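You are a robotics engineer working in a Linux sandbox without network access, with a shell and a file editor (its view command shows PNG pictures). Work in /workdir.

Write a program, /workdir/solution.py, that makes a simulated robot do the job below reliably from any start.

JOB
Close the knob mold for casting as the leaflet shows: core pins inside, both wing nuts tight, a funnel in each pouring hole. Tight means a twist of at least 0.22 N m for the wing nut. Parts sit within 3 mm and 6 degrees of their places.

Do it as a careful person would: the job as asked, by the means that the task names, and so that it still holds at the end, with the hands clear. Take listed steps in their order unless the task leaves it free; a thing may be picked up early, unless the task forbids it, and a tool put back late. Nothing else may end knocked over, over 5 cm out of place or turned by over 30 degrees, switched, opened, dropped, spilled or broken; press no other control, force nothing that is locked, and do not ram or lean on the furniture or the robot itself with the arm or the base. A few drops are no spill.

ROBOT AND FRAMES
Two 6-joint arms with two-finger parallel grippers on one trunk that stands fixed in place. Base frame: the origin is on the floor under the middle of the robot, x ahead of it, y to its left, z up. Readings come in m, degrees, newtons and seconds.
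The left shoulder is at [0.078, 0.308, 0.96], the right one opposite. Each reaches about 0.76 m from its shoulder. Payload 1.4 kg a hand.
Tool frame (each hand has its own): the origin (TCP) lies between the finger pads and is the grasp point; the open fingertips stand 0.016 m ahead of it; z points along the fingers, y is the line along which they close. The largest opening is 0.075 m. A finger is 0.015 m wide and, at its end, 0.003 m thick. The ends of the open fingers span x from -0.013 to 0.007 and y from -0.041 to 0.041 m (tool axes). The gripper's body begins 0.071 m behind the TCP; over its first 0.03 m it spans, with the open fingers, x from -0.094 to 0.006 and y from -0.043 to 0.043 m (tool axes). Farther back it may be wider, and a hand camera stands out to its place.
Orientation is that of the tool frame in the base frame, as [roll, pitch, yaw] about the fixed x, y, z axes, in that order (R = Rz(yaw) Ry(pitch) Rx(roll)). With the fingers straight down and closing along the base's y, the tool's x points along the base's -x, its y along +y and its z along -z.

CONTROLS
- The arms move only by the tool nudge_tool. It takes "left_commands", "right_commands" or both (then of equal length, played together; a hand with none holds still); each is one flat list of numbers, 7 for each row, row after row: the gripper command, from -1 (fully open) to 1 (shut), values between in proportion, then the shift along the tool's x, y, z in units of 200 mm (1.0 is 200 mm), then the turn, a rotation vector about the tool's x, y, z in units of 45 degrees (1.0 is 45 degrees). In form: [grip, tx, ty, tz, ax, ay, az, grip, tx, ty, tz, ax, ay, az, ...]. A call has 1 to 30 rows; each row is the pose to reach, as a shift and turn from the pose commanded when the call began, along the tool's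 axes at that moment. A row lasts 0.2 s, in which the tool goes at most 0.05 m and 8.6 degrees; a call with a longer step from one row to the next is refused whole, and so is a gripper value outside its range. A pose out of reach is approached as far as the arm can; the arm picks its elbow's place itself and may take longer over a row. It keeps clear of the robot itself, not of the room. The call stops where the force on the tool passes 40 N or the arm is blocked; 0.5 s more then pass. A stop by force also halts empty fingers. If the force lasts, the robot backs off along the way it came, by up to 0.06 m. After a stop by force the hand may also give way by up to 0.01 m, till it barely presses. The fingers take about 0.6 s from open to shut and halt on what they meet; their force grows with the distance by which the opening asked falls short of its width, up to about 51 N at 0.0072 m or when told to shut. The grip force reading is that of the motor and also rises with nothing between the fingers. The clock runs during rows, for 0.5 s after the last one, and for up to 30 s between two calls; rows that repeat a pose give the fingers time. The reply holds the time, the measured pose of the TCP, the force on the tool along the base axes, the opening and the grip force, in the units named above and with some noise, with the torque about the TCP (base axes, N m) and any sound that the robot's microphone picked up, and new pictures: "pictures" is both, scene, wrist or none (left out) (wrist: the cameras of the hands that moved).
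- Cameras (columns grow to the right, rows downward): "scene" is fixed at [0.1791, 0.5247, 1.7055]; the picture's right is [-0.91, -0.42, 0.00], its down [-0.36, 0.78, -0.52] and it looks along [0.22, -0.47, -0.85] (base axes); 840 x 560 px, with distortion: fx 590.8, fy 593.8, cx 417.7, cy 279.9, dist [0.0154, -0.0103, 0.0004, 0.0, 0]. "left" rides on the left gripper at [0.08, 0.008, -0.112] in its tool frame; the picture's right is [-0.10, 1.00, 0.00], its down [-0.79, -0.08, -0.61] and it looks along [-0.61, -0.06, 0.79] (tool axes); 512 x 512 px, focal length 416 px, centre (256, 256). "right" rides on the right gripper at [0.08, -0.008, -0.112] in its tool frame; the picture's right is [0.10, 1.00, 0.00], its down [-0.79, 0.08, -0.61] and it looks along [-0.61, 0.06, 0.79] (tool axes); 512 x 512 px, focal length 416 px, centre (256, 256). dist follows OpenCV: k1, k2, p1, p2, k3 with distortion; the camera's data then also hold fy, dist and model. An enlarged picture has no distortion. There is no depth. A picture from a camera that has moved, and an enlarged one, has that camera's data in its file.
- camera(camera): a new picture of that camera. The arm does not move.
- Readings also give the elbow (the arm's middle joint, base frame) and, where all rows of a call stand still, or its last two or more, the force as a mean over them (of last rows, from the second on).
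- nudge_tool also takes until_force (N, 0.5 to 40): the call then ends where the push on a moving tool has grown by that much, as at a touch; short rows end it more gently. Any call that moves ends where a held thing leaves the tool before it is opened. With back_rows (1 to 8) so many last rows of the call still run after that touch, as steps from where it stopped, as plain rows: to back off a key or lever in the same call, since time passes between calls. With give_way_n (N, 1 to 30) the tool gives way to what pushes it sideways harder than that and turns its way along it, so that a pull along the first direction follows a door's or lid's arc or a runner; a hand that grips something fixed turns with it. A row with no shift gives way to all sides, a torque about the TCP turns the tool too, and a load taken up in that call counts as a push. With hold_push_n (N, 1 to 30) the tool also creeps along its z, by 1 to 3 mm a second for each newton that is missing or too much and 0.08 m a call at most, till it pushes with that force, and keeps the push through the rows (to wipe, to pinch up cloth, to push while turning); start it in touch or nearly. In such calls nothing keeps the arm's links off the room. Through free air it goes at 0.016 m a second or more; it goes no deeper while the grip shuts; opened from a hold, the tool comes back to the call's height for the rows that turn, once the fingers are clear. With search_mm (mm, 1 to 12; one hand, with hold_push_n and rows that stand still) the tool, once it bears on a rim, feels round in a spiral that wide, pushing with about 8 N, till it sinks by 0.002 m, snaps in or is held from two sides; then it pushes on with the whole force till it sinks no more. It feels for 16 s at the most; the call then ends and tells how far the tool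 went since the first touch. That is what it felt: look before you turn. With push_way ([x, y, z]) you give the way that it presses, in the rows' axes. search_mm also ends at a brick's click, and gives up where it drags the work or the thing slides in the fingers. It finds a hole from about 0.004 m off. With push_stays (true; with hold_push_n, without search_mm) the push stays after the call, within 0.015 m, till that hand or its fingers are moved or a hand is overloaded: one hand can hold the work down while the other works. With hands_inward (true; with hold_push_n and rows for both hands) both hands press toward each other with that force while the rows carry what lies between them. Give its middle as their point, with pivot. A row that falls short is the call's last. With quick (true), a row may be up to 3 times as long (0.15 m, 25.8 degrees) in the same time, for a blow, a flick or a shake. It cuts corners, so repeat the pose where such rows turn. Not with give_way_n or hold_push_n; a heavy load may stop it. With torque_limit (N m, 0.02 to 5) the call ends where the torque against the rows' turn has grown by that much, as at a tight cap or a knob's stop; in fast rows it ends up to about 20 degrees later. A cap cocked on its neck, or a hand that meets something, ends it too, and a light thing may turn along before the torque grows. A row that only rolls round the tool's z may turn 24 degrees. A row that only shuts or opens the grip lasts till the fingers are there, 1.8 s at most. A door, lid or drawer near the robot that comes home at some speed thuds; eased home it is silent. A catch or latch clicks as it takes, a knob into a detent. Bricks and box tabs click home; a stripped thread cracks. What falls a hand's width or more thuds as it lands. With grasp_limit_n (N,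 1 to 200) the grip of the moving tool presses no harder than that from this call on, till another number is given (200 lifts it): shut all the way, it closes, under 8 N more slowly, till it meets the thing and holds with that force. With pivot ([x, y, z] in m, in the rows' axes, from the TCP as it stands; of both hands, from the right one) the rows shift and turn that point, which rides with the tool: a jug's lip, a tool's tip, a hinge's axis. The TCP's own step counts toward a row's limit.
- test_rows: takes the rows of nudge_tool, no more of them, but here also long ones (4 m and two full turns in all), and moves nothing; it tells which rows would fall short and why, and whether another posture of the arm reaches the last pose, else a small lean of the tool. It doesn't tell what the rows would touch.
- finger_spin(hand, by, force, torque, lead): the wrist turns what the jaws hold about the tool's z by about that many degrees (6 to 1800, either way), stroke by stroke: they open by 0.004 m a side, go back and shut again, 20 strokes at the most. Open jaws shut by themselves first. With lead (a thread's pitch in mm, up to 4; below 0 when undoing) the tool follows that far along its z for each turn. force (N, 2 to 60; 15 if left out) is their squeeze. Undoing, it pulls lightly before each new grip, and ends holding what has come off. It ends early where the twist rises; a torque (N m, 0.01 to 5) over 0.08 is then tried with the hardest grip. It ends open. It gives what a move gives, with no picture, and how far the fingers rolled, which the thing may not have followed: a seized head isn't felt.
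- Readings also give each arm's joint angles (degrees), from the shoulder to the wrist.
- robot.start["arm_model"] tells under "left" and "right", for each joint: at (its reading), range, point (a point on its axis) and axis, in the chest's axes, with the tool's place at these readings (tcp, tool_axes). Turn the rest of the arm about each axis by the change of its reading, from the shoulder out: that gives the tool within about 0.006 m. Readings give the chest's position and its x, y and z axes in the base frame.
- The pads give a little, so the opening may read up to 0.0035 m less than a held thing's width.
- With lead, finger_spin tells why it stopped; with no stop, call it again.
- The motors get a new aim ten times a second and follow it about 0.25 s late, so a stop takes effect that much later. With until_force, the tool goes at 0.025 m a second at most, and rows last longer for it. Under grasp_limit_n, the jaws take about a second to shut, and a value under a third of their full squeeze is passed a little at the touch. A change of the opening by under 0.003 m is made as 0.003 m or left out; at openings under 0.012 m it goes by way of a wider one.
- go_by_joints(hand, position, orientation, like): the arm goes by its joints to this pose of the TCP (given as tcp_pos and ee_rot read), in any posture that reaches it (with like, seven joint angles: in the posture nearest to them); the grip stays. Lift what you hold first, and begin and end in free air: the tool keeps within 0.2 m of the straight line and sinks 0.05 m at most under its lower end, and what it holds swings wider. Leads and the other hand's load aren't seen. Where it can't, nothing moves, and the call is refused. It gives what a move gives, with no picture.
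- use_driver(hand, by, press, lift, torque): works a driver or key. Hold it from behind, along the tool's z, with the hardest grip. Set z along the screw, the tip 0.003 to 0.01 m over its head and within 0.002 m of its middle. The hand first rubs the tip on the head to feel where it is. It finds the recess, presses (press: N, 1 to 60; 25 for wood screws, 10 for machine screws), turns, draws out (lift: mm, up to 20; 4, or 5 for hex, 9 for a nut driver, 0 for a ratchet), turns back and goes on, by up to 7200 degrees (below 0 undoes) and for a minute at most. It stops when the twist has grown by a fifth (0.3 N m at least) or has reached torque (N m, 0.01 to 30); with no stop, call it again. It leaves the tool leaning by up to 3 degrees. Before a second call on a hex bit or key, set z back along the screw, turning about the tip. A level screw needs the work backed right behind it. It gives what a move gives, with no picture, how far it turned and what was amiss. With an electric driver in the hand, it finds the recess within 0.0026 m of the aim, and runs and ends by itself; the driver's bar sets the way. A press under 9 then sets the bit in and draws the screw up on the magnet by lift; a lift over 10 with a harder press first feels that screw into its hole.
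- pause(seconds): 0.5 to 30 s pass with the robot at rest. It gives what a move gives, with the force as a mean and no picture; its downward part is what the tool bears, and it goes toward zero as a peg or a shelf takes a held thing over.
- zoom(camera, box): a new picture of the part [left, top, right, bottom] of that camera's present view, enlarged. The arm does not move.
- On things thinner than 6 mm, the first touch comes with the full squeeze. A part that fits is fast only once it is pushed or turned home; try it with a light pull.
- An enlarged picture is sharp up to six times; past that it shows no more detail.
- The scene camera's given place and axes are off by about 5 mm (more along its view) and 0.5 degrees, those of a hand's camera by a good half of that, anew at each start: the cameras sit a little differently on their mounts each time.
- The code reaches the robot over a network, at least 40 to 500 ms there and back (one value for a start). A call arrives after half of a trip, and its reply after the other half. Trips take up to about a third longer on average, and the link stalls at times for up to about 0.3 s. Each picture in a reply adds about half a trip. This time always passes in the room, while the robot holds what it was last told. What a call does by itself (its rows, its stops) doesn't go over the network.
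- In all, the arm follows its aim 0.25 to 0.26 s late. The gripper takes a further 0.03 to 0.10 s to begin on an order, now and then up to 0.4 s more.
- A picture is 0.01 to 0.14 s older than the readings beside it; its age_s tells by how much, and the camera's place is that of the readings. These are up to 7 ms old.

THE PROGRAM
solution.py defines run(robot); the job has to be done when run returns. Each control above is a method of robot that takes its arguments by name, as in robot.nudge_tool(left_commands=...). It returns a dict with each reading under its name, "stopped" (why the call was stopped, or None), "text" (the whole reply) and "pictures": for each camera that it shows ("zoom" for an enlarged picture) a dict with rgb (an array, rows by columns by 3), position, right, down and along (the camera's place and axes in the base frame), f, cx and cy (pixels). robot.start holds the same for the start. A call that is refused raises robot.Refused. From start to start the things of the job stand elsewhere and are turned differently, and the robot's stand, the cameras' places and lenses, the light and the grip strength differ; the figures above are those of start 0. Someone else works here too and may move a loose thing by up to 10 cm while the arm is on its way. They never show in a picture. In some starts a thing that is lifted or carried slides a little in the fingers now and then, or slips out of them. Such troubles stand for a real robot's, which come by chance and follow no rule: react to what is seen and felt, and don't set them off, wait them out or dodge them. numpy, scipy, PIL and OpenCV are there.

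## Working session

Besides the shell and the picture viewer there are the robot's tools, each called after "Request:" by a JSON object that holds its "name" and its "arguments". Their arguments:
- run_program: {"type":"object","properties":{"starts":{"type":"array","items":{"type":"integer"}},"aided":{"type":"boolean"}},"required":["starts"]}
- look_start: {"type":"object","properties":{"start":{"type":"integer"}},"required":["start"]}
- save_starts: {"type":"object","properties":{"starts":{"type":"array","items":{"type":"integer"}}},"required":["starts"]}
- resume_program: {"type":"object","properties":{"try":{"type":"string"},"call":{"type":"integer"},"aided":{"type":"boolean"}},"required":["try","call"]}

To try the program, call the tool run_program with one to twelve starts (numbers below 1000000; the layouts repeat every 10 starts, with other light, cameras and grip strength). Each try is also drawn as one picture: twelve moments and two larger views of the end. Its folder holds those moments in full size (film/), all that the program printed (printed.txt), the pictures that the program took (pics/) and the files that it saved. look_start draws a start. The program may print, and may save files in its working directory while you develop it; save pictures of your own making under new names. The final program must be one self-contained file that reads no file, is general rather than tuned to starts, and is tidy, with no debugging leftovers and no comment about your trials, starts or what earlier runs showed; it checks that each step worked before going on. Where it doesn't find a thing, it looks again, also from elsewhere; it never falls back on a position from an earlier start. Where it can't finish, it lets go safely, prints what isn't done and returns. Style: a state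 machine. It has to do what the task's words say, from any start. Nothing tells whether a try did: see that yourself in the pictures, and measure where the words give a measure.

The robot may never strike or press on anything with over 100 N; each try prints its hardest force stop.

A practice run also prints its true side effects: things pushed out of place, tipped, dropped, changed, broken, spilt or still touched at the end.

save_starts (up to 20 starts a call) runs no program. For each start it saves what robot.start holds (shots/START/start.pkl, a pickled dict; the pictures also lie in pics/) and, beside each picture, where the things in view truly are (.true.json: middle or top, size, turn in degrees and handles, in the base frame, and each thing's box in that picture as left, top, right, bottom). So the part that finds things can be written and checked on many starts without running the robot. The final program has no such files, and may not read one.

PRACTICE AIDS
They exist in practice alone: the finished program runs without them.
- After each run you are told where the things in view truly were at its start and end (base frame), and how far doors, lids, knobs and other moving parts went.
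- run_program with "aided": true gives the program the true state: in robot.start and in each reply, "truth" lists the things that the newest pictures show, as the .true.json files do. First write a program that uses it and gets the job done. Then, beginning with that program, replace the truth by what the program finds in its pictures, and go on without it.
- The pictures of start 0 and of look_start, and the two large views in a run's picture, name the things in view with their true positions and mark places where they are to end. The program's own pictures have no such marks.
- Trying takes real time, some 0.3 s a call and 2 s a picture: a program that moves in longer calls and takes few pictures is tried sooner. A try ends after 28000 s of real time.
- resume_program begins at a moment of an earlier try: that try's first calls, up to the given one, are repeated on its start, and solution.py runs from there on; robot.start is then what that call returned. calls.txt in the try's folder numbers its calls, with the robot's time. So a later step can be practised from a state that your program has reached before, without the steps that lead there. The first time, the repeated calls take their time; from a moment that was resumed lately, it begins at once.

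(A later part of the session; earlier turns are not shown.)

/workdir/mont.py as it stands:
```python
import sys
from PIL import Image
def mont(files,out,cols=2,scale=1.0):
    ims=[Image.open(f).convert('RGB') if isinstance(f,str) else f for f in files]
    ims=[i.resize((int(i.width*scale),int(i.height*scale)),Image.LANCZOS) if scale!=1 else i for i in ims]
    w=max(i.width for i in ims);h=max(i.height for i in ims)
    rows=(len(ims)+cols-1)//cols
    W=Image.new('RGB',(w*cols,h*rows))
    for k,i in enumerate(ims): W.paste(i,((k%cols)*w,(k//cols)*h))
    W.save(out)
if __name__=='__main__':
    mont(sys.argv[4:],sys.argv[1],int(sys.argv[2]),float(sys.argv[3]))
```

View /workdir/v/a.png

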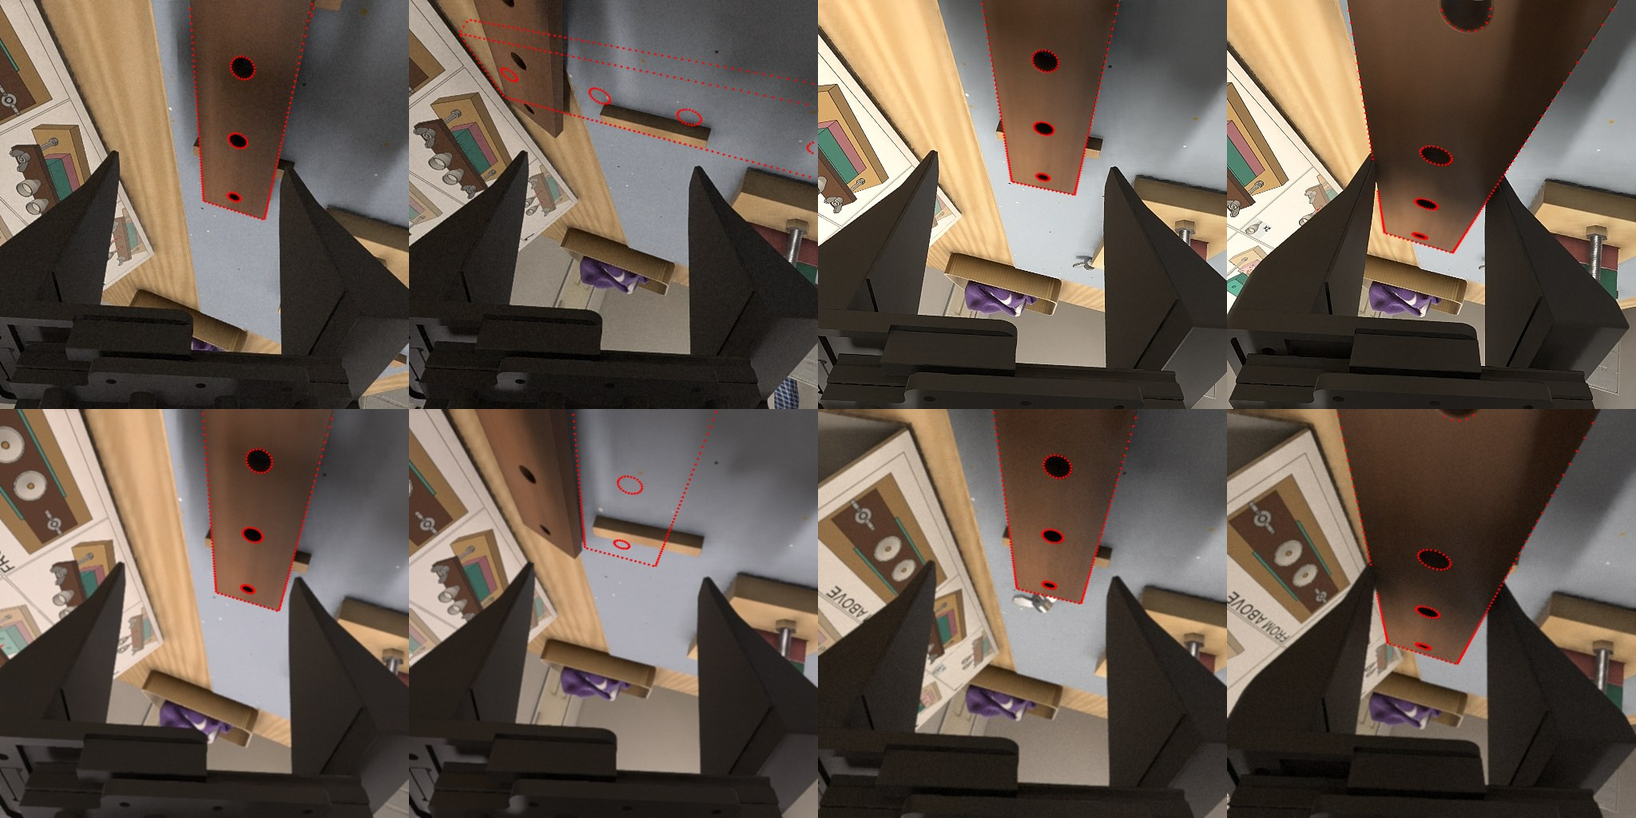

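```bash
cd /workdir && sed -n 1,60p src/c_parts.py | grep -n -E "^[A-Z_, ]+ =|^def " ; grep -n -E "MAT_Z|TABLE_Z" src/a_geo.py | head -3; awk '/plan pink/{p=1} /plan wing nut/{p=0} p' runs/044_start64/log.txt | grep -v ">>" | cut -c1-150
```

```text
5:TABLE_Z, MAT_Z, STAND_X, STAND_Z = 0.740, 0.751, 0.16, 0.84
6:BASE_TOP, POCKET_FLOOR, STUD_TOP, STUD_X = 19.2, 15.0, 88.2, 82.0
7:PINK_TOP, TEAL_TOP, PLATE_TOP, CAVITY_X = 23.6, 27.9, 10.0, 24.0
10:def stud_shape():
14:def base_shape():
26:def pink_shape():
35:def teal_shape():
40:def plate_shape():
47:def pin_shape():
52:def funnel_shape():
57:def nut_shape():
[109 278s] plan pink mold half left 0.155 True w 0.056 lean put 10 part tilt 0
[111 286s] spot pink mold half 0.959 467 [0.7 -3.9 1.3 -0.4 -0.1 -0.3]
[111 286s] approach [0.7 -3.8 1.3 -0.4 -0.1 -0.3] lean 9.89
[114 291s] closed 0.053 56.9 [0. -0.2 1.5 -0. 0.1 0.2]
[116 292s] plan pink mold half left 0.0829 True w 0.056 lean put 10.1 part tilt 0
[119 298s] mold 0.944 108 [0.1 -2.4 1.4 -0.6 -0.4 -0.3]
[122 302s] hover [2.3 1.7 9.6 -0.2 -0.9 -0. ]
[124 305s] hover [-0.1 0.7 5.9 -0.1 0. 0. ]
[125 308s] down [0.9 -0.5 -0.3 0. -0.3 0.1] [-0.8, 1.6, 1.6]
[126 309s] seat [1.3 -0.1 -0.6 -0.1 -0.2 0.1] [-3.7, 3.6, 1.2]
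[130 312s] PLACED pink mold half 0.973 432 [0.3 0.6 -0.4 0.1 -0.1 0. ]
[130 312s] colour pink mold half 1
[130 312s] plan core pin left 0.7 True w 0.012 lean put 0.253 part tilt 0.253
[130 312s] plan core pin left 0.7 True w 0.012 lean put 0.253 part tilt 0.253
[132 320s] spot core pin 0.959 145 [-0.2 0.3 -0.5 0.5 0.2 -0.6]
[132 320s] approach [-0.1 0.1 -0.5 0.5 0.2 -0. ] lean 0.871
[135 324s] closed 0.0105 57.0 [0.7 0.6 0.2 -0.1 -0.6 -0. ]
[137 325s] plan core pin left 0.701 True w 0.012 lean put 1.05 part tilt 0.253
[141 333s] mold 0.97 733 [-1.2 0.6 -2.3 0.3 -0.3 -0.1]
[144 336s] hover [3.2 -0.3 17.8 -0.1 -0.5 0.2]
[147 339s] hover [-0.6 -1.6 13. -0.1 -0.2 -0. ]
[150 342s] hover [-0.3 0.8 13.3 -0.2 0. 0.1]
[151 345s] down [-0.8 0.6 2.1 -0. 0.2 -0.1] [-3.3, 1.6, 0.9]
[152 346s] seat [-0.8 0.2 -2.4 -0. 0. -0.2] [0.7, -0.2, 4.1]
[157 349s] PLACED core pin 0.966 114 [-1. 0.2 1.3 0.3 0.6 0. ]
[157 349s] colour core pin 0.0312
[157 349s] plan core pin left 0.729 True w 0.012 lean put 0.2 part tilt 0.2
[159 355s] spot core pin 0.946 147 [2.6 5.7 1.7 -0.3 -0.2 0.3]
[159 355s] approach [2.5 5.7 1.7 -0.3 -0.2 0. ] lean 0.39
[163 359s] closed 0.0105 56.6 [1.1 0.9 1.8 0.2 -0.3 -0.1]
[165 360s] load 0.841 72 0.933 [0.3 -0.4 -2.1 0.4 -0.2 -0. ]
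[165 360s] plan core pin left 0.719 True w 0.012 lean put 0.203 part tilt 0.2
[172 370s] hover [0.6 0.6 14.8 0.2 -0.4 -0.1]
[175 374s] hover [0.9 1. 14.8 0.1 -0.1 0.3]
[178 377s] hover [0.2 -0.1 13.8 -0.3 0. -0. ]
[179 380s] down [0.3 -0.1 2.4 0.1 0.1 -0.1] [2.4, -0.3, 0.3]
[180 381s] seat [0.2 -0.2 -0.9 0.1 0.1 -0.1] [1.7, 0.0, 4.9]
[185 384s] PLACED core pin 0.927 112 [-0.7 -0.1 0.7 0.6 0.6 0. ]
[185 384s] colour core pin 0.0234
[185 384s] plan teal mold half left 3.98 True w 0.056 lean put 24.5 part tilt 0.295
[188 394s] spot teal mold half 1 208 [1.1 0.3 2. 0.3 0.2 -0. ]
[188 394s] approach [1.1 0.3 2. 0.3 0.2 -0. ] lean 24.2
[192 400s] closed 0.0565 56.8 [0.3 2. 0.6 0.2 0.1 0.2]
[194 401s] load 0.674 249 1.2 [-1.4 0.8 2.7 -0.2 -0.5 -0.2]
[194 401s] plan teal mold half left 0.462 True w 0.056 lean put 23.8 part tilt 0.295
[197 408s] load 0.752 250 0.949 [-1.8 -0.7 2.4 -0. -0.7 -0.2]
[200 413s] hover [1.7 1. 8.8 0.3 -0.2 1. ]
[202 416s] hover [0. 0.7 7.2 0.2 0. 0.1]
[203 418s] down [1. 0.1 3.1 -0.3 -0.4 0. ] [1.4, -1.2, 0.5]
[204 418s] load 0.752 242 0.642 [-0.2 0.1 0. -0.3 -0.9 0.1]
[204 418s] seen [1.2 -0.1 2.8 -1. -0.7 -0.3]
[205 420s] seat [1.4 0.1 2.7 -0.5 -0.2 -0.3] [-4.9, 3.9, 2.1]
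[209 423s] mold 0.95 361 [2. 3.7 5.4 -0.4 -0.5 -0.6]
[209 423s] mold 0.853 116 [0. -0.7 -0.2 0.1 -0.1 0.3]
[209 423s] PLACED teal mold half 1 198 [-0.8 -0.1 0.2 -0.4 -0.1 -0.4]
[209 423s] colour teal mold half 1
[209 423s] plan clamp plate right 2.21 True w 0.05 lean put 21.4 part tilt 0.721
[212 436s] spot clamp plate 0.968 186 [0.5 5. -0.3 1.2 0.3 0.4]
[212 436s] approach [0.5 4.9 -0.3 1.2 0.3 0.4] lean 21
[216 441s] closed 0.05 57.0 [-0.1 -1. -0.2 0.3 0.1 -0.3]
[218 443s] load 0.94 182 3.29 [1.5 -0.3 -0.3 0.2 0.1 0.4]
[218 443s] plan clamp plate right 0.382 True w 0.05 lean put 21.6 part tilt 0.721
[221 449s] load 0.901 181 0.624 [-0.2 -0. 0.2 0.1 -0.1 0.1]
[221 449s] mold 1 55 [-0.3 2.2 -0. -0.1 0.1 0.3]
[224 454s] load 0.983 180 2.02 [0.9 -0.1 -0.4 0.2 -0.2 0.1]
[224 454s] mold 1 42 [0.3 0. -0. 0. 0. 0.2]
[224 454s] hover [0.8 -2.2 26.7 0.4 -0.2 -0.3]
[226 456s] mold 1 42 [0. 0. -0. 0. 0. 0.]
[226 456s] hover [1.1 0.6 25.7 -0.2 0.1 -0.2]
[228 459s] mold 1 41 [-0.2 -0. 0. -0. -0. -0. ]
[228 459s] hover [-0.1 0. 24. -0. -0. -0.1]
[229 462s] down [-0.3 -0.7 13.1 0.2 -0. 0. ] [2.1, 1.0, 1.4]
[230 463s] seat [0.7 -2.2 5.3 0.2 -0.1 -0.1] [0.8, 0.0, 2.2]
[234 466s] mold 0.661 180 [0.1 0.1 0.4 0. 0. -0.1]
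[234 466s] PLACED clamp plate 0.88 175 [-0.2 0.1 -0.2 0.3 0.1 0.1]
[234 466s] colour clamp plate 0.833
```

```bash
cd /workdir && cat src/c_parts.py
```

```text
# ---------------------------------------------------------------- the parts (millimetres; origin under the middle)

TABLE_Z, MAT_Z, STAND_X, STAND_Z = 0.740, 0.751, 0.16, 0.84
BASE_TOP, POCKET_FLOOR, STUD_TOP, STUD_X = 19.2, 15.0, 88.2, 82.0
PINK_TOP, TEAL_TOP, PLATE_TOP, CAVITY_X = 23.6, 27.9, 10.0, 24.0


def stud_shape():
    return Shape(0.7).lathe([(3.8, STUD_TOP - 11), (3.8, STUD_TOP - 1), (2.95, STUD_TOP)], rings=(0, 0.5, 1))


def base_shape():
    shape = Shape(3).box(210, 89.8, 3.5, BASE_TOP, foot=0.15)
    rim = [(-56, -29), (56, -29), (56, 29), (-56, 29)]
    for a, b in zip(rim, rim[1:] + rim[:1]):
        shape.line((*a, BASE_TOP), (*b, BASE_TOP), EZ, EZ)
    for x in (-STUD_X, STUD_X):
        shape.lathe([(3.8, BASE_TOP + 6.5), (3.8, STUD_TOP - 1), (2.95, STUD_TOP)], x, rings=(0, 0, 1))
        shape.solid([(x + 7.5 * np.cos(a), 7.5 * np.sin(a), z) for a in np.arange(8) * np.pi / 4
                     for z in (BASE_TOP, BASE_TOP + 6.5)])
    return shape


def pink_shape():
    shape = Shape(2).box(109.9, 55.8, 0, PINK_TOP)
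    for x in (-1, 1):
        shape.ring(x * CAVITY_X, 0, PINK_TOP, 12.1)
        for y in (-1, 1):
            shape.lathe([(4.6, PINK_TOP), (2.5, PINK_TOP + 5.3)], 46 * x, 19 * y, weight=0.5)
    return shape


def teal_shape():
    shape = Shape(2).box(109.9, 55.8, 0, TEAL_TOP)
    return shape.ring(-CAVITY_X, 0, TEAL_TOP, 5.75).ring(CAVITY_X, 0, TEAL_TOP, 5.75)


def plate_shape():
    shape = Shape(3).box(200, 50, 0, PLATE_TOP)
    for x in (-1, 1):
        shape.ring(x * CAVITY_X, 0, PLATE_TOP, 5.8).ring(x * STUD_X, 0, PLATE_TOP, 4.9)
    return shape


def pin_shape():
    profile = [(3.2, 0), (4, 0.8), (4, 10.4), (6, 10.4), (6, 28.4), (4.55, 30)]
    return Shape(0.8).lathe(profile, rings=(0.7, 0, 0, 1, 0.6, 0.6))


def funnel_shape():
    profile = [(4.2, 0), (4.95, 0.8), (4.95, 17), (7.85, 17), (17, 33), (17, 45)]
    return Shape(1.2).lathe(profile, rings=(0.7, 0, 0, 0.7, 0.1, 1)).ring(0, 0, 45, 15.3)


def nut_shape():
    shape = Shape(1).lathe([(8.3, 0), (8.3, 10.5)]).ring(0, 0, 10.5, 4.2).ring(0, 0, 0, 4.2, (0, -1), (0, -1))
    outline = [(6.2, 10.5), (7.8, 2.1), (12, 3.3), (21, 12.2), (22, 19.3), (18.2, 23), (11.3, 21.2)]
    wing = Shape(1).prism(outline, -1.8, 1.8, foot=1)
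    for angle in (0, np.pi):
        shape.join(wing, turn(EZ, angle) @ turn(EX, np.pi / 2))
    return shape


def board_shape():
    """The work board with its two racks and the plate's rests; the origin is the middle of its mat."""
    shape = Shape(5).solid([(x, y, z) for x in (-160, 160) for y in (-330, 330) for z in (-11, 0)])
    mat = [(-159, -329), (159, -329), (159, 329), (-159, 329)]
    for a, b in zip(mat, mat[1:] + mat[:1]):
        shape.line((*a, 0), (*b, 0), EZ, EZ)
    shape.spacing = 3
    shape.box(110, 35, 0, 18.5, -65, -270).ring(-30, -270, 18.5, 5.8).ring(-100, -270, 18.5, 5.8)
    shape.box(100, 28, 0, 10.5, -80, 160).ring(-50, 160, 10.5, 4.8).ring(-110, 160, 10.5, 4.8)
    return shape.box(70, 10, 0, 10, 100, -135, foot=0).box(70, 10, 0, 10, 100, -245, foot=0)


def leaflet_shape():
    """The leaflet on its prop, with some room at its sides; the origin is the middle of its lower edge."""
    return Shape().solid([(x, y, z) for x, z in ((0, 0), (193, 0), (134, 265)) for y in (-235, 235)])


# ---------------------------------------------------------------- the gripper (millimetres, tool frame)

def finger_lines(opening):
    """The fingers' outlines as the hand's own camera sees them."""
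    shape = Shape(1.5)
    inner = np.array([(5.5, 0, 14.5), (-5.6, 0, 14), (-18.7, 0.3, 0.5), (-51.1, 2.4, -36.5)])
    outer = np.array([(5.5, 2.9, 14.5), (8.2, 6.2, -15.7), (9.1, 17.3, -43.5)])
    for side in (-1, 1):
        near, far = ((line + (0, opening / MM / 2, 0)) * (1, side, 1) for line in (inner, outer))
        for a, b in zip(near, near[1:]):
            shape.line(a, b, -side * EY, -side * EY)
        for a, b in zip(far, far[1:]):
            shape.line(a, b, EX, EX)
        shape.line(near[0], far[0], EX, EX, 3)
    return shape


FINGER_CUTS = [(16, -6, 6, 3), (0, -19, 7, 4.6), (-16, -33, 8.2, 6.3), (-44, -58, 9, 17.5), (-66, -94, 9, 25)]


def gripper_solids(opening):
    """The fingers, from their cuts (z, least x, most x, thickness), and the gripper's body."""
    shape = Shape()
    half = opening / MM / 2
    for side in (-1, 1):
        for cuts in zip(FINGER_CUTS, FINGER_CUTS[1:]):
            shape.solid([(x, side * (half + y), z) for z, *ends, thick in cuts for x in ends for y in (0, thick)])
    wide = max(48, half + 25)
    return shape.solid([(x, y, z) for x in (-94, 8) for y in (-wide, wide) for z in (-64, -100)])


@lru_cache(maxsize=64)
def gripper_points(opening):
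    """Points on the skin of the fingers, the gripper, its camera and the wrist."""
    half = opening / MM / 2
    points = []
    depths, least, most, thick = np.array(FINGER_CUTS[::-1], float).T
    for z in (15, 10, 4, -3, -10, -18, -26, -34, -42, -50, -58, -66):
        a, b, t = (np.interp(z, depths, column) for column in (least, most, thick))
        points += [(x, side * (half + y), z) for x in np.linspace(a, b, int((b - a) / 8) + 2)
                   for y in (0, t) for side in (-1, 1)]
    for xs, ys, zs in (((-94, 8), (-50, 50), (-66, -102)), ((-78, -10), (-34, 34), (-102, -215)),
                       ((8, 66), (-12, 12), (-106, -145)), ((66, 98), (-22, 22), (-98, -132))):
        grid = np.stack(np.meshgrid(*(np.linspace(a, b, int(abs(b - a) / 11) + 2) for a, b in (xs, ys, zs))), -1)
        skin = np.ones(grid.shape[:3], bool)
        skin[1:-1, 1:-1, 1:] = False
        points += list(grid[skin])
    return np.array(points) * MM
```

```bash
cd /workdir && for s in 60 61 62 63 64 65 66 67 68 69; do echo "== $s"; awk '/plan teal/{p=1} /plan clamp/{p=0} p' runs/044_start$s/log.txt | grep -E "closed|load|seat|PLACED|SETB| mold " | grep -v -E "plan|spot|colour"| cut -c1-110 | sed 's/^\[[0-9]* [0-9]*s\] //' | tr '\n' '|' | cut -c1-700; echo; done; grep -n -A12 "def squeezed" src/b_shape.py; python3 mont.py v/a.png 3 1 runs/044_start64/t0194_*load.jpg runs/044_start64/t0204_*look.jpg runs/044_start64/t0209_*placed.jpg
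```

```text
== 60
closed 0.0548 51.1 [-0.7 1.5 -0.8 -0. 0.4 -0.1]|load 0.849 238 1.26 [-1.1 0.2 2.4 -1.1 -0.7 -0.5]|load 0.885 235 0.723 [0. -0.7 0.2 0.8 0.2 0.6]|mold 0.973 256 [-2.6 -0.9 -1.2 0.5 -0.1 -0.1]|load 0.888 224 0.585 [-0.3 -0. 0.1 0.6 -0.4 -0.5]|load 0.892 226 0.771 [0.2 0.2 -0.2 -0.9 -0.4 0.7]|load 0.909 221 0.562 [-0.4 -0.1 0.3 0.6 -0.6 -0.3]|load 0.916 227 0.657 [0.7 0.3 -0.6 -0.8 -0.1 0.5]|seat [0.3 -1.3 -0.2 -0.3 0.3 -0.3] [4.9, -0.4, 4.7]|PLACED teal mold half 1 219 [0.2 0.1 -0.3 0.2 -0. -0.1]|

== 61
closed 0.0589 59.1 [0.9 1.7 0.2 0.5 0.1 -0. ]|load 0.721 236 1.71 [-2.1 0.2 0.6 -0.6 0.1 -0.3]|closed 0.0529 58.4 [-0.7 -0.3 -1.5 -0.1 0.2 0.3]|load 0.943 215 6.5 [4.4 -0.1 2.8 0.4 -1. -0.5]|mold 0.819 146 [0. 0.5 -0.5 -0.1 0.1 0. ]|seat [0.8 2. 0.9 -0.1 -0.1 0. ] [2.9, -0.5, 4.0]|mold 0.986 148 [-0.1 0.8 0.5 -0. 0. 0. ]|PLACED teal mold half 1 179 [1.1 0.2 -0.7 0.3 0.1 0.1]|

== 62
closed 0.0571 56.7 [-0.1 -1.2 1. 0.2 -0.1 -0.2]|load 0.716 255 2.77 [-3.8 1. 5.2 -2.7 -0.9 -0.7]|load 0.778 254 1.07 [-0.7 0.9 1.3 -1.4 -0. -0.5]|mold 0.966 69 [-0.7 0.6 1. 0. -0.2 0.4]|seat [3.6 -1.8 2. -0.6 -0.5 0.3] [-7.0, 3.7, 3.2]|mold 0.495 374 [2.8 -1.4 2.5 0.2 0.5 -1.8]|mold 0.948 116 [0.7 0.4 -0.3 0.1 0. 0. ]|PLACED teal mold half 1 179 [-2.3 2.7 5.3 0. 0.2 0.3]|SETBACK INSERT the teal mold half does not sit right|closed 0.053 57.1 [-2.2 -1.8 -1.6 -0.2 0.5 -0.4]|load 0.987 153 2.76 [2.4 0.2 1.2 -0.8 -0.1 -0.1]|mold 0.955 66 [0.1 0.1 0.8 -0.1 -0. 0.1]|seat [-0.3 0.3 1.3 -0.2 -0.2 0. ] [0.5, 0.1, 2.9]|PLACED teal mold half 0.995 210 [0.2 0.1 -0.1 -0.5 0.3 0.2]|mold 0.974 818 [1.4 2.6 

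== 63
closed 0.0531 52.9 [-1.1 -0.3 -0.2 -0.1 -0. 0. ]|load 1 225 2.24 [-0.5 -0.1 4.8 0.2 -1.6 -0.1]|mold 0.958 113 [-0.5 0. -0.5 -0. -0.2 -0.2]|load 0.988 228 1.47 [-0.4 -0.1 3.4 0.2 -1. 0. ]|seat [0.3 -0.6 -0.9 -0.1 -0.2 -0.1] [-1.5, 1.5, 2.0]|PLACED teal mold half 0.982 236 [0.3 0.3 -0.2 -0.1 0.3 -0.1]|

== 64
closed 0.0565 56.8 [0.3 2. 0.6 0.2 0.1 0.2]|load 0.674 249 1.2 [-1.4 0.8 2.7 -0.2 -0.5 -0.2]|load 0.752 250 0.949 [-1.8 -0.7 2.4 -0. -0.7 -0.2]|load 0.752 242 0.642 [-0.2 0.1 0. -0.3 -0.9 0.1]|seat [1.4 0.1 2.7 -0.5 -0.2 -0.3] [-4.9, 3.9, 2.1]|mold 0.95 361 [2. 3.7 5.4 -0.4 -0.5 -0.6]|mold 0.853 116 [0. -0.7 -0.2 0.1 -0.1 0.3]|PLACED teal mold half 1 198 [-0.8 -0.1 0.2 -0.4 -0.1 -0.4]|

== 65
closed 0.053 53.5 [0.7 -0.3 -0.9 0.1 -0.2 -0.1]|load 0.913 227 0.679 [0.7 -0.2 -1.2 0.1 -0.1 -0. ]|mold 0.968 142 [-1.8 -2.5 -0.9 -0.2 0.1 -0.1]|mold 0.867 138 [-0. 0.6 -0.3 0.3 -0. 0. ]|mold 0.88 147 [0.2 0.2 0.6 -0. 0. -0.1]|seat [0.3 -1.6 0.9 -0.2 -0. -0.1] [0.1, 0.4, 0.6]|PLACED teal mold half 1 182 [0.8 0.1 -0.4 0.3 0. 0. ]|

== 66
closed 0.0532 54.0 [0.2 0.1 -1.1 -0.1 0. -0. ]|mold 0.92 449 [-1.4 2.1 0.7 1.1 0.2 0.2]|mold 1 84 [0.2 -0.5 -0.9 -0.1 -0. -0.3]|mold 0.915 59 [-0. -0.4 -0. -0. -0. -0.1]|seat [1.3 -0.8 0. -0. -0. -0. ] [-1.1, 0.9, 3.0]|PLACED teal mold half 0.99 210 [0.4 0.5 -0.2 0.2 0.1 0. ]|

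== 67
closed 0.0531 54.3 [0.9 0.8 1.7 -0.1 -0.1 0.1]|load 0.99 222 0.949 [-0.3 -0.2 -1.1 -0. 0.1 -0. ]|mold 0.924 455 [1.2 -2.6 0. -0.3 -0.5 -0.2]|mold 0.932 120 [-1.2 -0.4 0.2 0. 0.1 0.3]|mold 0.907 122 [-0.2 0.3 0.1 -0. 0. 0. ]|mold 0.962 102 [0. -0.3 -0. 0. 0.1 0. ]|seat [-0.6 -0.6 -0.8 -0.1 0. -0.2] [0.0, 2.1, 4.6]|PLACED teal mold half 1 234 [0.4 -0.1 -0.3 -0. 0.2 0.1]|

== 68
closed 0.053 60.1 [0. 1. -0.5 -0. -0. 0.4]|load 0.982 221 0.537 [0.1 -0.3 -0. 0.2 0.2 -0.3]|mold 0.943 87 [0.9 0.3 -0.2 -0. -0.1 -0.1]|mold 0.937 88 [-0.1 -0.3 0.1 -0. -0.1 -0. ]|mold 0.806 117 [0. -0.2 -0.1 0. -0. 0.1]|seat [0.4 -0.7 -0.9 0.1 0.2 -0.1] [-0.6, -0.3, 4.4]|PLACED teal mold half 0.995 226 [0.3 0.5 -0.2 0.1 0.1 -0.1]|

== 69
closed 0.0532 56.3 [0.2 0.2 -0.4 0.1 0. 0. ]|mold 0.927 545 [1. -3.1 1.4 -0.9 0.4 -0.4]|mold 0.894 146 [-1. -0.1 0.1 -0.1 -0. 0. ]|mold 0.943 124 [-0.1 -0.4 0.1 0.1 -0. -0. ]|mold 0.953 146 [0.1 0.1 -0.5 0. -0. 0. ]|mold 0.956 144 [-0.3 0. 0.5 0.1 -0. -0. ]|load 0.995 223 1.67 [-0.4 0.1 3.4 -0.1 -1.4 0. ]|mold 0.961 125 [-0.4 0. 0.3 0. -0. -0. ]|seat [1.2 1.3 0.8 -0.1 -0.2 0.2] [-0.2, -0.5, 1.0]|PLACED teal mold half 1 236 [-0.2 0. -0.2 -0.2 0.2 -0.1]|

107:    def squeezed(self, factor):
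108-        """A copy that is narrower along y."""
109-        other = Shape()
110-        other.edges = self.edges * np.r_[1, factor, np.ones(11)]
111-        other.cones = [(F, size * (1, factor, 1, 1, 1, 1), *rest) for F, size, *rest in self.cones]
112-        other.hulls = [Hull(hull.corners * (1, factor, 1)) for hull in self.hulls]
113-        return other
114-
115-    def corners(self):
116-        return np.vstack([hull.corners for hull in self.hulls])
117-
118-    def hides(self, eye, points, grow):
119-        hidden = np.zeros(len(points), bool)
```

```bash
cd /workdir && cat replay.py mlib.py; ls runs/044_start64/*.pkl | head -30; cat src/d_view.py
```

```text
"""python3 replay.py runs/NNN_startS [lastcall]: run the present solution.py on the recorded replies; output in /workdir/rp/..."""
import sys,os,pickle,shutil,cv2,runpy
def tape(run):
    with open(f'{run}/tape.pkl','rb') as f:
        while True:
            try: name,k,r=pickle.load(f)
            except EOFError: return
            for p in r['pictures'].values(): p['rgb']=cv2.imdecode(p['rgb'],-1)
            yield name,k,r
class End(BaseException): pass
class Robot:
    class Refused(Exception): pass
    def __init__(s,run,last): s.t=tape(run); s.start=next(s.t)[2]; s.n=0; s.last=last
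    def __getattr__(s,name):
        def call(**k):
            s.n+=1; e=next(s.t,None)
            if e is None or s.n>s.last: raise End('end')
            if e[0]!=name and {e[0],name}!={'zoom','camera'}: raise End(f'diverged at {s.n}: {e[0]} vs {name}')
            r=e[2]
            if e[0]!=name: p=list(r['pictures'].values())[0]; r['pictures']={'zoom':p,k['camera']:p}
            return r
        return call
if __name__=='__main__':
    run=os.path.abspath(sys.argv[1]); out='/workdir/rp/'+os.path.basename(run)
    shutil.rmtree(out,ignore_errors=True); os.makedirs(out); os.chdir(out)
    g=runpy.run_path('/workdir/solution.py'); g['_T']['replay']=True
    try: g['run'](Robot(run,int(sys.argv[2]) if len(sys.argv)>2 else 1e9))
    except End as e: print(e)
def save(cell,tag):
    st={'arms':[{k:v for k,v in a.__dict__.items() if k in('errors','mount','aim','friction','droop','droop_gain','grip')} for a in cell.arms],
        'load':[(cell.things.index(a.load[0]),a.load[1]) if a.load else None for a in cell.arms],'working':[a in cell.working for a in cell.arms],
        'things':[(t.kind.name,t.pose,t.seat) for t in cell.things],'calls':_T['calls'],'start':{k:v for k,v in cell.robot.start.items()} if not _T.get('saved') else None,
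        'job':{k:v for k,v in cell.__dict__.items() if k in('lost_at','tight','doubted','audited','setbacks','rounds')},'run_in':[cell.things.index(t) for t in cell.run_in],
        'grasped':[(cell.arms.index(a),T) for a,T in cell.grasped]}
    if st['start']: pickle.dump(st['start'],open('state_start.pkl','wb')); _T['saved']=True
    st['start']=None; pickle.dump(st,open(f'state_{tag}.pkl','wb'))
def restore(robot,path):
    import os
    st=pickle.load(open(path,'rb')); now=robot.start; robot.start=st['start'] or pickle.load(open(os.path.dirname(path)+'/state_start.pkl','rb')); cell=Job(robot); cell.things=[]
    K={k.name:k for k in (PINK,TEAL,PLATE,PIN,FUNNEL,NUT,BASE,BOARD,LEAFLET)}
    for n,p,s in st['things']: t=Thing(K[n],p); t.seat=s; cell.things.append(t)
    cell.base=[t for t in cell.things if t.kind is BASE][0]; cell.board=[t for t in cell.things if t.kind is BOARD][0]
    cell.leaflet=[t for t in cell.things if t.kind is LEAFLET][0]
    for a,d,l in zip(cell.arms,st['arms'],st['load']): a.__dict__.update(d); a.reply=now; a.load=(cell.things[l[0]],l[1]) if l else None
    cell.working={a for a,w in zip(cell.arms,st['working']) if w}; _T['calls']=st['calls']
    cell.__dict__.update(st.get('job',{})); cell.run_in={cell.things[i] for i in st.get('run_in',[])}; cell.grasped=[(cell.arms[i],T) for i,T in st.get('grasped',[])]
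    return cell
runs/044_start64/state_c1016.pkl
runs/044_start64/state_c1021.pkl
runs/044_start64/state_c1047.pkl
runs/044_start64/state_c1063.pkl
runs/044_start64/state_c1064.pkl
runs/044_start64/state_c1071.pkl
runs/044_start64/state_c1076.pkl
runs/044_start64/state_c1081.pkl
runs/044_start64/state_c1086.pkl
runs/044_start64/state_c109.pkl
runs/044_start64/state_c1092.pkl
runs/044_start64/state_c1097.pkl
runs/044_start64/state_c1102.pkl
runs/044_start64/state_c1107.pkl
runs/044_start64/state_c1113.pkl
runs/044_start64/state_c1118.pkl
runs/044_start64/state_c1124.pkl
runs/044_start64/state_c1129.pkl
runs/044_start64/state_c1135.pkl
runs/044_start64/state_c1140.pkl
runs/044_start64/state_c1145.pkl
runs/044_start64/state_c1150.pkl
runs/044_start64/state_c130.pkl
runs/044_start64/state_c157.pkl
runs/044_start64/state_c185.pkl
runs/044_start64/state_c209.pkl
runs/044_start64/state_c234.pkl
runs/044_start64/state_c251.pkl
runs/044_start64/state_c268.pkl
runs/044_start64/state_c286.pkl


# ---------------------------------------------------------------- pictures and edge fitting

class View:
    """One picture, the pose of its camera, and the things known to stand in the way."""

    def __init__(self, picture, pose):
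        self.rgb = np.ascontiguousarray(picture['rgb'][..., :3])
        self.f = np.array([picture['f'], picture.get('fy', picture['f'])], float)
        self.centre = np.array([picture['cx'], picture['cy']], float) - 0.5
        if picture.get('dist') is not None:
            K = np.array([[self.f[0], 0, self.centre[0]], [0, self.f[1], self.centre[1]], [0, 0, 1]])
            self.rgb = cv2.undistort(self.rgb, K, np.array(picture['dist'], float))
        self.pose = pose
        self.size = np.array(self.rgb.shape[1::-1])
        self.screens = []
        self.smooth = cv2.GaussianBlur(self.rgb.astype(np.float32), (0, 0), 0.8)
        self._maps = {}

    def local(self, points):
        return (np.asarray(points, float) - self.pose[:3, 3]) @ self.pose[:3, :3]

    def project(self, points):
        c = self.local(points)
        return c[..., :2] / np.maximum(c[..., 2:], 1e-3) * self.f + self.centre

    def ray(self, pixels):
        flat = (np.asarray(pixels, float) - self.centre) / self.f
        return np.concatenate([flat, np.ones_like(flat[..., :1])], -1) @ self.pose[:3, :3].T

    def on_level(self, pixels, z):
        ray = self.ray(pixels)
        return self.pose[:3, 3] + ray * (z - self.pose[2, 3]) / np.minimum(ray[..., 2:], -1e-3)

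    def scale(self, point):
        """Pixels to the metre at a point."""
        return self.f[0] / max(self.local(point)[2], 0.02)

    def shows(self, points, own=None, border=3):
        """Which points lie in the picture with no known thing (but their own) in front of them."""
        pixels = self.project(points)
        seen = ((pixels > border) & (pixels < self.size - 1 - border)).all(1) & (self.local(points)[:, 2] > 0.02)
        for name, shape, T, grow in self.screens:
            if name != own and seen.any():
                back = inv(T)
                seen[seen] = ~shape.hides(apply(back, self.pose[:3, 3]), apply(back, points[seen]), grow)
        return seen

    def visible(self, shape, T, own=None):
        points, tangents, weights = shape.contour(apply(inv(T), self.pose[:3, 3]))
        seen = self.shows(apply(T, points), own)
        return points[seen], tangents[seen], weights[seen]

    def normals(self, points, tangents):
        """The pixels of points on lines, and the lines' normals in the picture."""
        pixels = self.project(points)
        along = unit(self.project(points + 0.1 * MM * tangents) - pixels)
        return pixels, np.stack([-along[..., 1], along[..., 0]], -1)

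    def sample(self, pixels):
        pixels = pixels.astype(np.float32)
        return cv2.remap(self.smooth, pixels[..., 0], pixels[..., 1], cv2.INTER_LINEAR, borderMode=cv2.BORDER_REPLICATE)

    def steps(self, pixels, normals, reach):
        """How sharply the colour changes at each pixel's distance along the normals."""
        offsets = np.arange(-reach - 1, reach + 2, dtype=float)
        across = np.c_[normals[:, 1], -normals[:, 0]]
        line = pixels[:, None] + offsets[None, :, None] * normals[:, None]
        colour = sum(self.sample(line + side * across[:, None]) for side in (-1.5, 0, 1.5)) / 3
        change = (colour[:, 2:] - colour[:, :-2]) / 2
        level = colour[:, 1:-1].mean(-1)
        return np.linalg.norm(change, axis=-1) * np.sqrt(128 / (level + 20))

    def edges_near(self, pixels, normals, reach):
        """For each pixel, the distance along its normal to the likeliest edge, and that edge's strength."""
        span = int(np.ceil(reach)) + 1
        strength = self.steps(pixels, normals, span)
        left, middle, right = strength[:, :-2], strength[:, 1:-1], strength[:, 2:]
        offsets = np.arange(-span + 1, span)
        merit = np.where((middle >= left) & (middle > right), middle / (middle + 2 * EDGE_STEP), 0)
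        best = (merit * np.exp(-0.5 * (offsets / (0.8 * reach)) ** 2)).argmax(1)
        rows = np.arange(len(pixels))
        a, b, c = left[rows, best], middle[rows, best], right[rows, best]
        found = merit[rows, best] > 0
        fine = np.where(found, 0.5 * (a - c) / np.minimum(a - 2 * b + c, -1e-6), 0)
        return offsets[best] + fine, np.where(found, b, 0)

    def edge_maps(self, cell):
        """Edge strength (0 to 1) for eight directions, at one value per cell of pixels."""
        if cell not in self._maps:
            small = cv2.resize(self.smooth, None, fx=1 / cell, fy=1 / cell, interpolation=cv2.INTER_AREA)
            gain = np.sqrt(128 / (small.mean(-1) + 20)) / 8
            gx, gy = cv2.Sobel(small, -1, 1, 0), cv2.Sobel(small, -1, 0, 1)
            across = np.float32([np.linalg.norm(gx * np.cos(a) + gy * np.sin(a), axis=-1) * gain
                                 for a in np.arange(8) * np.pi / 8])
            strength = np.maximum(across - np.roll(across, 4, 0), 0)
            self._maps[cell] = np.array([cv2.GaussianBlur(s / (s + 2 * EDGE_STEP), (0, 0), 0.6) for s in strength])
        return self._maps[cell]


EDGE_STEP = 4.0     # a colour step per pixel that counts as a fair edge


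def edge_terms(view, shape, T, reach, own=None):
    """Misses (pixels) of the shape's lines at T, their slopes against a step of T, weights and strengths."""
    points, tangents, weights = view.visible(shape, T, own)
    if len(points) < 4:
        return np.zeros(0), np.zeros((0, 6)), np.zeros(0), np.zeros(0)
    world = apply(T, points)
    pixels, normals = view.normals(world, tangents @ T[:3, :3].T)
    miss, strength = view.edges_near(pixels, normals, reach)
    c = view.local(world)
    scaled = normals * view.f
    slope = np.c_[scaled / c[:, 2:], -(scaled * c[:, :2]).sum(1) / c[:, 2] ** 2] @ view.pose[:3, :3].T
    return miss, np.c_[slope, np.cross(world - T[:3, 3], slope)], weights, strength


def spread(position, angle, axes=None):
    """A prior on a pose, from standard deviations in mm and degrees along the given axes."""
    sigma = np.r_[np.broadcast_to(position, 3) * MM, np.broadcast_to(angle, 3) * DEG]
    B = np.kron(np.eye(2), np.eye(3) if axes is None else axes)
    return B @ np.diag(sigma ** -2.0) @ B.T


class Fit:
    """A pose fitted to edges, the share of its lines that were found, and how many points of them are in view."""

    def __init__(self, pose, support, count):
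        self.pose, self.support, self.count = pose, support, count


def best_of(fits):
    return max(fits, key=lambda fit: fit.support * fit.count / (fit.count + 10), default=Fit(np.eye(4), 0.0, 0))


def fit_pose(views, shape, start, prior, reach=3 * MM, own=None, expected=None):
    """Move a shape from its start until its lines lie on the pictures' edges."""
    T = start
    expected = start if expected is None else expected
    for stage in (1, 1, 0.7, 0.5, 0.35, 0.25, 0.15, 0, 0):
        rows = []
        for view in views:
            pixels = float(np.clip(stage * reach * view.scale(T[:3, 3]), 2.5, 60))
            miss, slope, weights, strength = edge_terms(view, shape, T, pixels, own)
            rows.append((miss, slope, weights, strength, np.full(len(miss), pixels)))
        miss, slope, weights, strength, pixels = (np.concatenate(column) for column in zip(*rows))
        if len(miss) < 8:
            return Fit(T, 0.0, len(miss))
        step = np.zeros(6)
        noise = np.maximum(0.3 * pixels, 1.0)
        for _ in range(3):
            left = (miss - slope @ step) / np.maximum(0.3 * pixels, 0.6)
            w = weights * strength ** 2 / (strength ** 2 + EDGE_STEP ** 2) / (1 + left ** 2) ** 2 / noise ** 2
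            information = slope.T @ (slope * w[:, None])
            step = np.linalg.solve(information + prior, slope.T @ (w * miss) + prior @ gap(expected, T))
        T = moved(T, step)
    found = (np.abs(miss - slope @ step) < 1.3) & (strength > 0.6 * EDGE_STEP)
    return Fit(T, float(weights[found].sum() / weights.sum()), len(miss))


def search_pose(view, shape, poses, radius, own=None, level=True, keep=1):
    """The best of some poses, each slid about by up to a radius (on a level, or across the view)."""
    scale = view.scale(poses[0][:3, 3])
    cell = int(np.clip(round(radius * scale / 18), 2, 6))
    span = int(np.clip(radius * scale / cell, 1, 40))
    maps = np.pad(view.edge_maps(cell), ((0, 0), (span, span), (span, span)), constant_values=0.1)
    windows = np.lib.stride_tricks.sliding_window_view(maps, (2 * span + 1,) * 2, axis=(1, 2))
    dv, du = np.mgrid[-span:span + 1, -span:span + 1]
    favour = 1 - 0.1 * (du ** 2 + dv ** 2) / span ** 2
    results = []
    for T in poses:
        points, tangents, weights = shape.contour(apply(inv(T), view.pose[:3, 3]))
        every = len(points) // 250 + 1
        world, tangents, weights = apply(T, points[::every]), tangents[::every], weights[::every]
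        seen = view.shows(world, own)
        if seen.sum() < 12:
            continue
        full = 0.7 * weights[seen].sum() + 0.3 * weights.sum() + 5
        world, weights = world[seen], weights[seen]
        pixels, normals = view.normals(world, tangents[seen] @ T[:3, :3].T)
        u, v = np.minimum((pixels + 0.5) // cell, np.array(windows.shape[2:0:-1]) - 1).astype(int).T
        way = np.round(np.arctan2(normals[:, 1], normals[:, 0]) * 8 / np.pi).astype(int) % 8
        score = np.tensordot(weights, windows[way, v, u], 1) / full * favour
        best = np.unravel_index(score.argmax(), score.shape)
        middle = world.mean(0)
        pixel = view.project(middle) + cell * np.array([du[best], dv[best]])
        if level:
            there = view.on_level(pixel, middle[2])
        else:
            there = view.pose[:3, 3] + unit(view.ray(pixel)) * norm(middle - view.pose[:3, 3])
        results.append((float(score[best]), shift(*(there - middle)) @ T))
    return sorted(results, key=lambda result: -result[0])[:keep]
```

View /workdir/v/a.png

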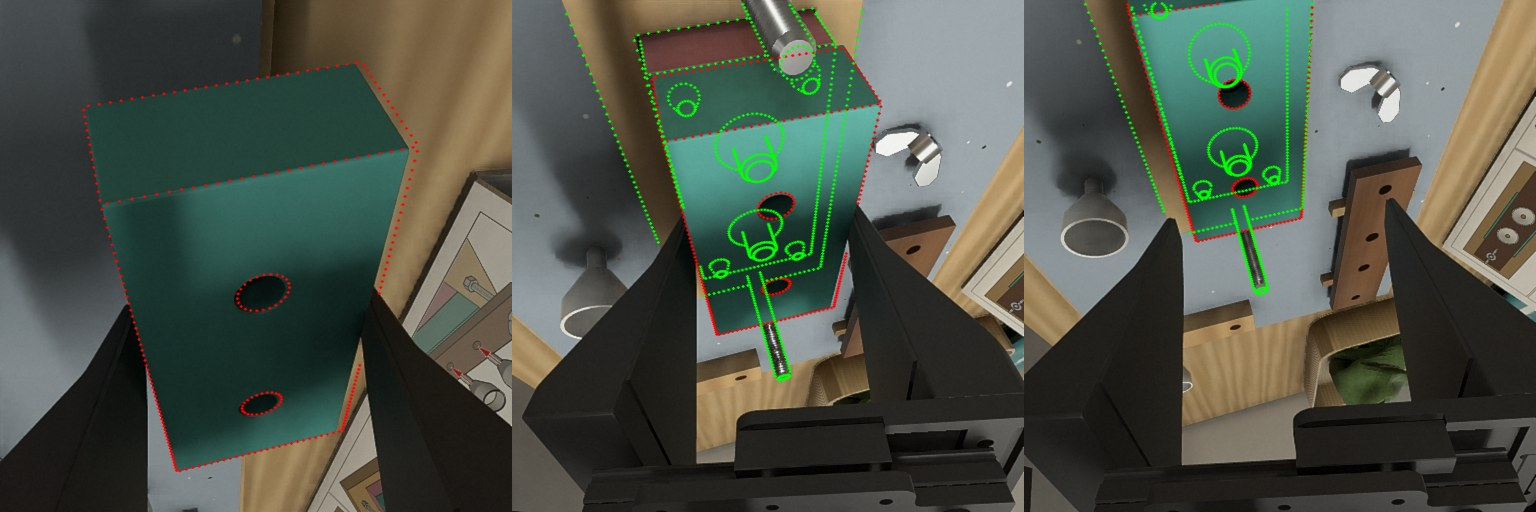

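```bash
cd /workdir && awk '/PLACED clamp/{p=1} p' runs/044_start67/log.txt | grep -v -E ">> (CHOOSE|RECOVER|TAKE)|colour|stroke|hover|approach|<nudge" | cut -c1-210 | head -90
```

```text
[205 471s] PLACED clamp plate 0.994 165 [1. 0.4 -0.9 -0.3 -0.1 0. ]
[205 471s] plan wing nut right 9.14 False w 0.044 lean put 40 part tilt 20
[205 471s] plan wing nut right 9.28 False w 0.044 lean put 50 part tilt 20
[207 504s] spot wing nut 0.842 262 [0.8 3.2 2.3 2.1 17.8 0. ]
[211 510s] closed 0.0413 53.6 [0.6 0.5 0.3 0.3 0. 0.1]
[213 512s] plan wing nut right 8.27 False w 0.044 lean put 41 part tilt 20
[213 512s] >> RELAY
[216 536s] relay [2.9 2.3 0.6 0.5 -0.5 0.3] [-3.5, -1.4, 3.5]
[220 540s] spot wing nut 0.786 213 [-1.2 -0.1 4.8 -0.6 4.7 -1. ]
[220 540s] plan wing nut right 0.719 True w 0.0166 lean put 0.519 part tilt 0.519
[220 540s] plan wing nut right 9.28 False w 0.044 lean put 50 part tilt 20
[222 564s] spot wing nut 0.743 239 [-0.6 -1.5 -2.9 7. 1.4 179.7]
[226 571s] closed 0.0158 53.4 [-0.4 0.6 0.1 0.1 0.1 -0. ]
[228 573s] load 0.838 156 0.717 [-0.6 0. 2.4 0.3 1.2 -0.6]
[228 573s] plan wing nut right 0.000773 True w 0.0166 lean put 0.973 part tilt 0.519
[228 573s] >> INSERT
[232 582s] mold 0.903 928 [-3.2 -0.4 -3. -0. 0.2 0.2]
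[233 582s] stud 0.569 70 [0.6 0.3 -0. -0. 0. 0. ]
[236 588s] gauge [0.4 -4.2 7.6 -0. -0.6 0.1] [-0.7, -0.2, 5.3]
[240 596s] down [0.2 -0.5 0.3 -0. 0. -0. ] [-1.7, -2.0, 2.4]
[241 598s] seat [1.6 -1.6 0.3 -0.1 -0. -0.1] [0.3, 1.8, 4.8]
[246 601s] mold 0.921 896 [2. -1.7 0.4 0. 0. -0.3]
[246 601s] PLACED wing nut 0.749 215 [-1.4 0.1 3.4 0.9 -2. -0.3]
[246 601s] SETBACK INSERT the wing nut does not sit right
[246 601s] plan wing nut left 0.00404 True w 0.0166 lean put 0.561 part tilt 0.561
[250 619s] spot wing nut 0.786 240 [-0.5 -0.1 2.2 -2.1 -2.3 -0.1]
[254 626s] closed 0.0158 53.9 [3.4 -1. -0.9 -0.1 -0.8 0.1]
[256 627s] load 0.765 164 1.35 [0.1 -0.3 2.2 0.6 -0.9 0. ]
[256 627s] plan wing nut left 0.00043 True w 0.0166 lean put 0.726 part tilt 0.561
[256 627s] >> INSERT
[260 636s] mold 0.882 450 [0.6 -4.7 -0.4 -1.5 0. -0.7]
[261 636s] stud 0.642 60 [0.2 -0.5 -0. 0. -0. 0. ]
[264 642s] gauge [2.7 -4.5 6.4 0.6 -0.3 -0. ] [0.9, -2.0, 5.3]
[271 655s] down [-0.2 0.5 -0.2 0.2 -0.1 0.2] [-0.3, 0.4, 1.7]
[272 656s] seat [0.2 0.8 -0.7 0.1 -0.1 0.3] [-0.3, -0.2, 5.9]
[277 660s] PLACED wing nut 0.765 227 [-1.3 -0.3 4.1 -0.6 -1.3 0.4]
[277 660s] SETBACK INSERT the wing nut does not sit right
[277 660s] plan wing nut left 0.0037 True w 0.0166 lean put 1.1 part tilt 1.1
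[279 665s] spot wing nut 0.764 215 [1.1 1. -1.1 0.2 0.2 0.2]
[282 670s] closed 0.0158 54.1 [-1.7 -0.7 -1.7 -0. 0.1 -0.2]
[284 672s] load 0.795 152 1.01 [0.5 0.2 -1.8 -0.9 3.3 0.5]
[284 672s] plan wing nut left 0.706 True w 0.0166 lean put 2.71 part tilt 1.1
[284 672s] >> INSERT
[289 684s] mold 0.912 319 [-8.7 -0.5 -0.7 0.5 0.7 -2.3]
[290 684s] stud 0.599 88 [-0.4 -0.1 0. 0. -0. 0. ]
[293 690s] gauge [-4. 2. 8.1 0. -0.1 0.2] [0.4, 1.0, 10.4]
[296 694s] load 0.814 156 0.609 [-0.5 -0.1 -0.6 1.1 -3.7 0.2]
[300 702s] down [-0. -0.2 0.5 -0.1 -0.3 0.1] [-1.6, 0.4, 1.6]
[301 704s] seat [-0.2 -0.1 0. -0.1 -0.3 -0.1] [-1.0, -0.4, 7.4]
[306 707s] PLACED wing nut 0.756 215 [-0.8 0.2 2.4 0.3 -1.9 -0.4]
[306 707s] >> AUDIT
[311 719s] nut 0.764 [82.0, 0.8, 84.5] 83.9 168
[311 719s] >> SCREW
[314 724s] nut 0.729 [82.0, 0.7, 84.4] 83.9 -12
[335 786s] nut 0.777 [83.6, -0.0, 83.2] 79.7 4.44
[348 824s] nut 0.746 [83.0, 0.2, 80.1] 77.8 5.18
[348 824s] plan wing nut left 9.71 False w 0.044 lean put 40 part tilt 20
[350 846s] spot wing nut 0.857 263 [8.8 -1.2 1.8 -2.3 15.1 3.6]
[353 851s] closed 0.0413 54.3 [-0.4 0.1 -0.4 -0. -0. 0. ]
[355 853s] plan wing nut left 8.04 False w 0.044 lean put 40.1 part tilt 20
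[355 853s] >> RELAY
[358 877s] relay [1.8 -0.5 -0.6 0.1 0.2 0. ] [0.0, -0.3, 0.6]
[362 881s] spot wing nut 0.879 198 [0.6 -1.1 5. 0.4 -0.2 0.2]
[362 881s] plan wing nut left 0.000267 True w 0.0166 lean put 0.358 part tilt 0.358
[364 889s] spot wing nut 0.729 217 [-1.9 0.2 -1.3 -3.5 2.4 -0.1]
[367 895s] closed 0.0158 53.7 [-1.7 0. 1.1 -0.1 -0.1 -0. ]
[369 897s] load 0.804 156 1.82 [1.2 0.2 1.3 -0.9 -0.5 0.2]
[369 897s] plan wing nut left 0.000635 True w 0.0166 lean put 0.882 part tilt 0.358
[369 897s] >> INSERT
[374 911s] mold 0.891 486 [1.3 -3.3 0. -0.8 -0.3 -0.3]
[375 911s] stud 0.528 88 [-0.4 -0.3 0. 0. -0. 0. ]
[378 917s] gauge [3.3 -2.7 9.6 0.5 -0.5 -0.3] [1.7, -2.3, 8.9]
[385 929s] down [1.4 -1.2 5.4 0.1 -0.4 -0.2] [0.7, -2.9, 7.6]
[387 929s] seen [1.3 -1.3 5.6 0.1 -0.5 -0.2]
[390 934s] load 0.822 181 0.542 [-0.6 0.1 -0.4 -0.5 -2.8 -0.4]
[391 938s] down [0.3 0. 0.9 0.2 -0.1 0. ] [-0.6, 2.2, 4.4]
[393 938s] seen [0.5 -0.1 1.1 0.1 -0.1 0. ]
[394 941s] seat [0.8 0.1 0.7 -0. -0.1 0. ] [0.3, -1.0, 6.1]
[399 944s] PLACED wing nut 0.828 215 [-1. 0.5 3. -0.8 0.1 0.2]
[399 944s] >> SCREW
[402 952s] nut 0.774 [-82.4, 1.3, 85.1] 84 -59.6
[423 1014s] nut 0.742 [-81.3, -0.9, 84.3] 80.8 -16.8
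[442 1070s] nut 0.737 [-81.1, -1.2, 81.4] 77.2 164
[442 1070s] >> TIGHTEN
[444 1078s] mold 0.957 622 [-1.7 2. -1.9 1. 0.3 -0.1]
[445 1078s] nut 0.802 [82.0, 0.7, 79.5] 78.9 -175
[479 1125s] twists -0.03/1/12/6 0.09/1/14/6 0.18/2/15/5 0.11/2/14/5 0.16/2/23/5 0.12/2/12/6 0.09/2/10/6 0.14/2/13/7 0.05/1/9/8 C 0.09/2/14/3 0.11/1/22/3 0.13/2/12/5 0.19/2/14/6 0.09/2/13/7 0.09/1/10/8 C 0.18/2/
[481 1127s] mold 0.873 415 [-2.2 -0.7 4. 0.2 0.3 -0. ]
[482 1127s] nut 0.731 [83.7, 0.2, 78.6] 75.4 169
[482 1127s] tighten left False 16
```

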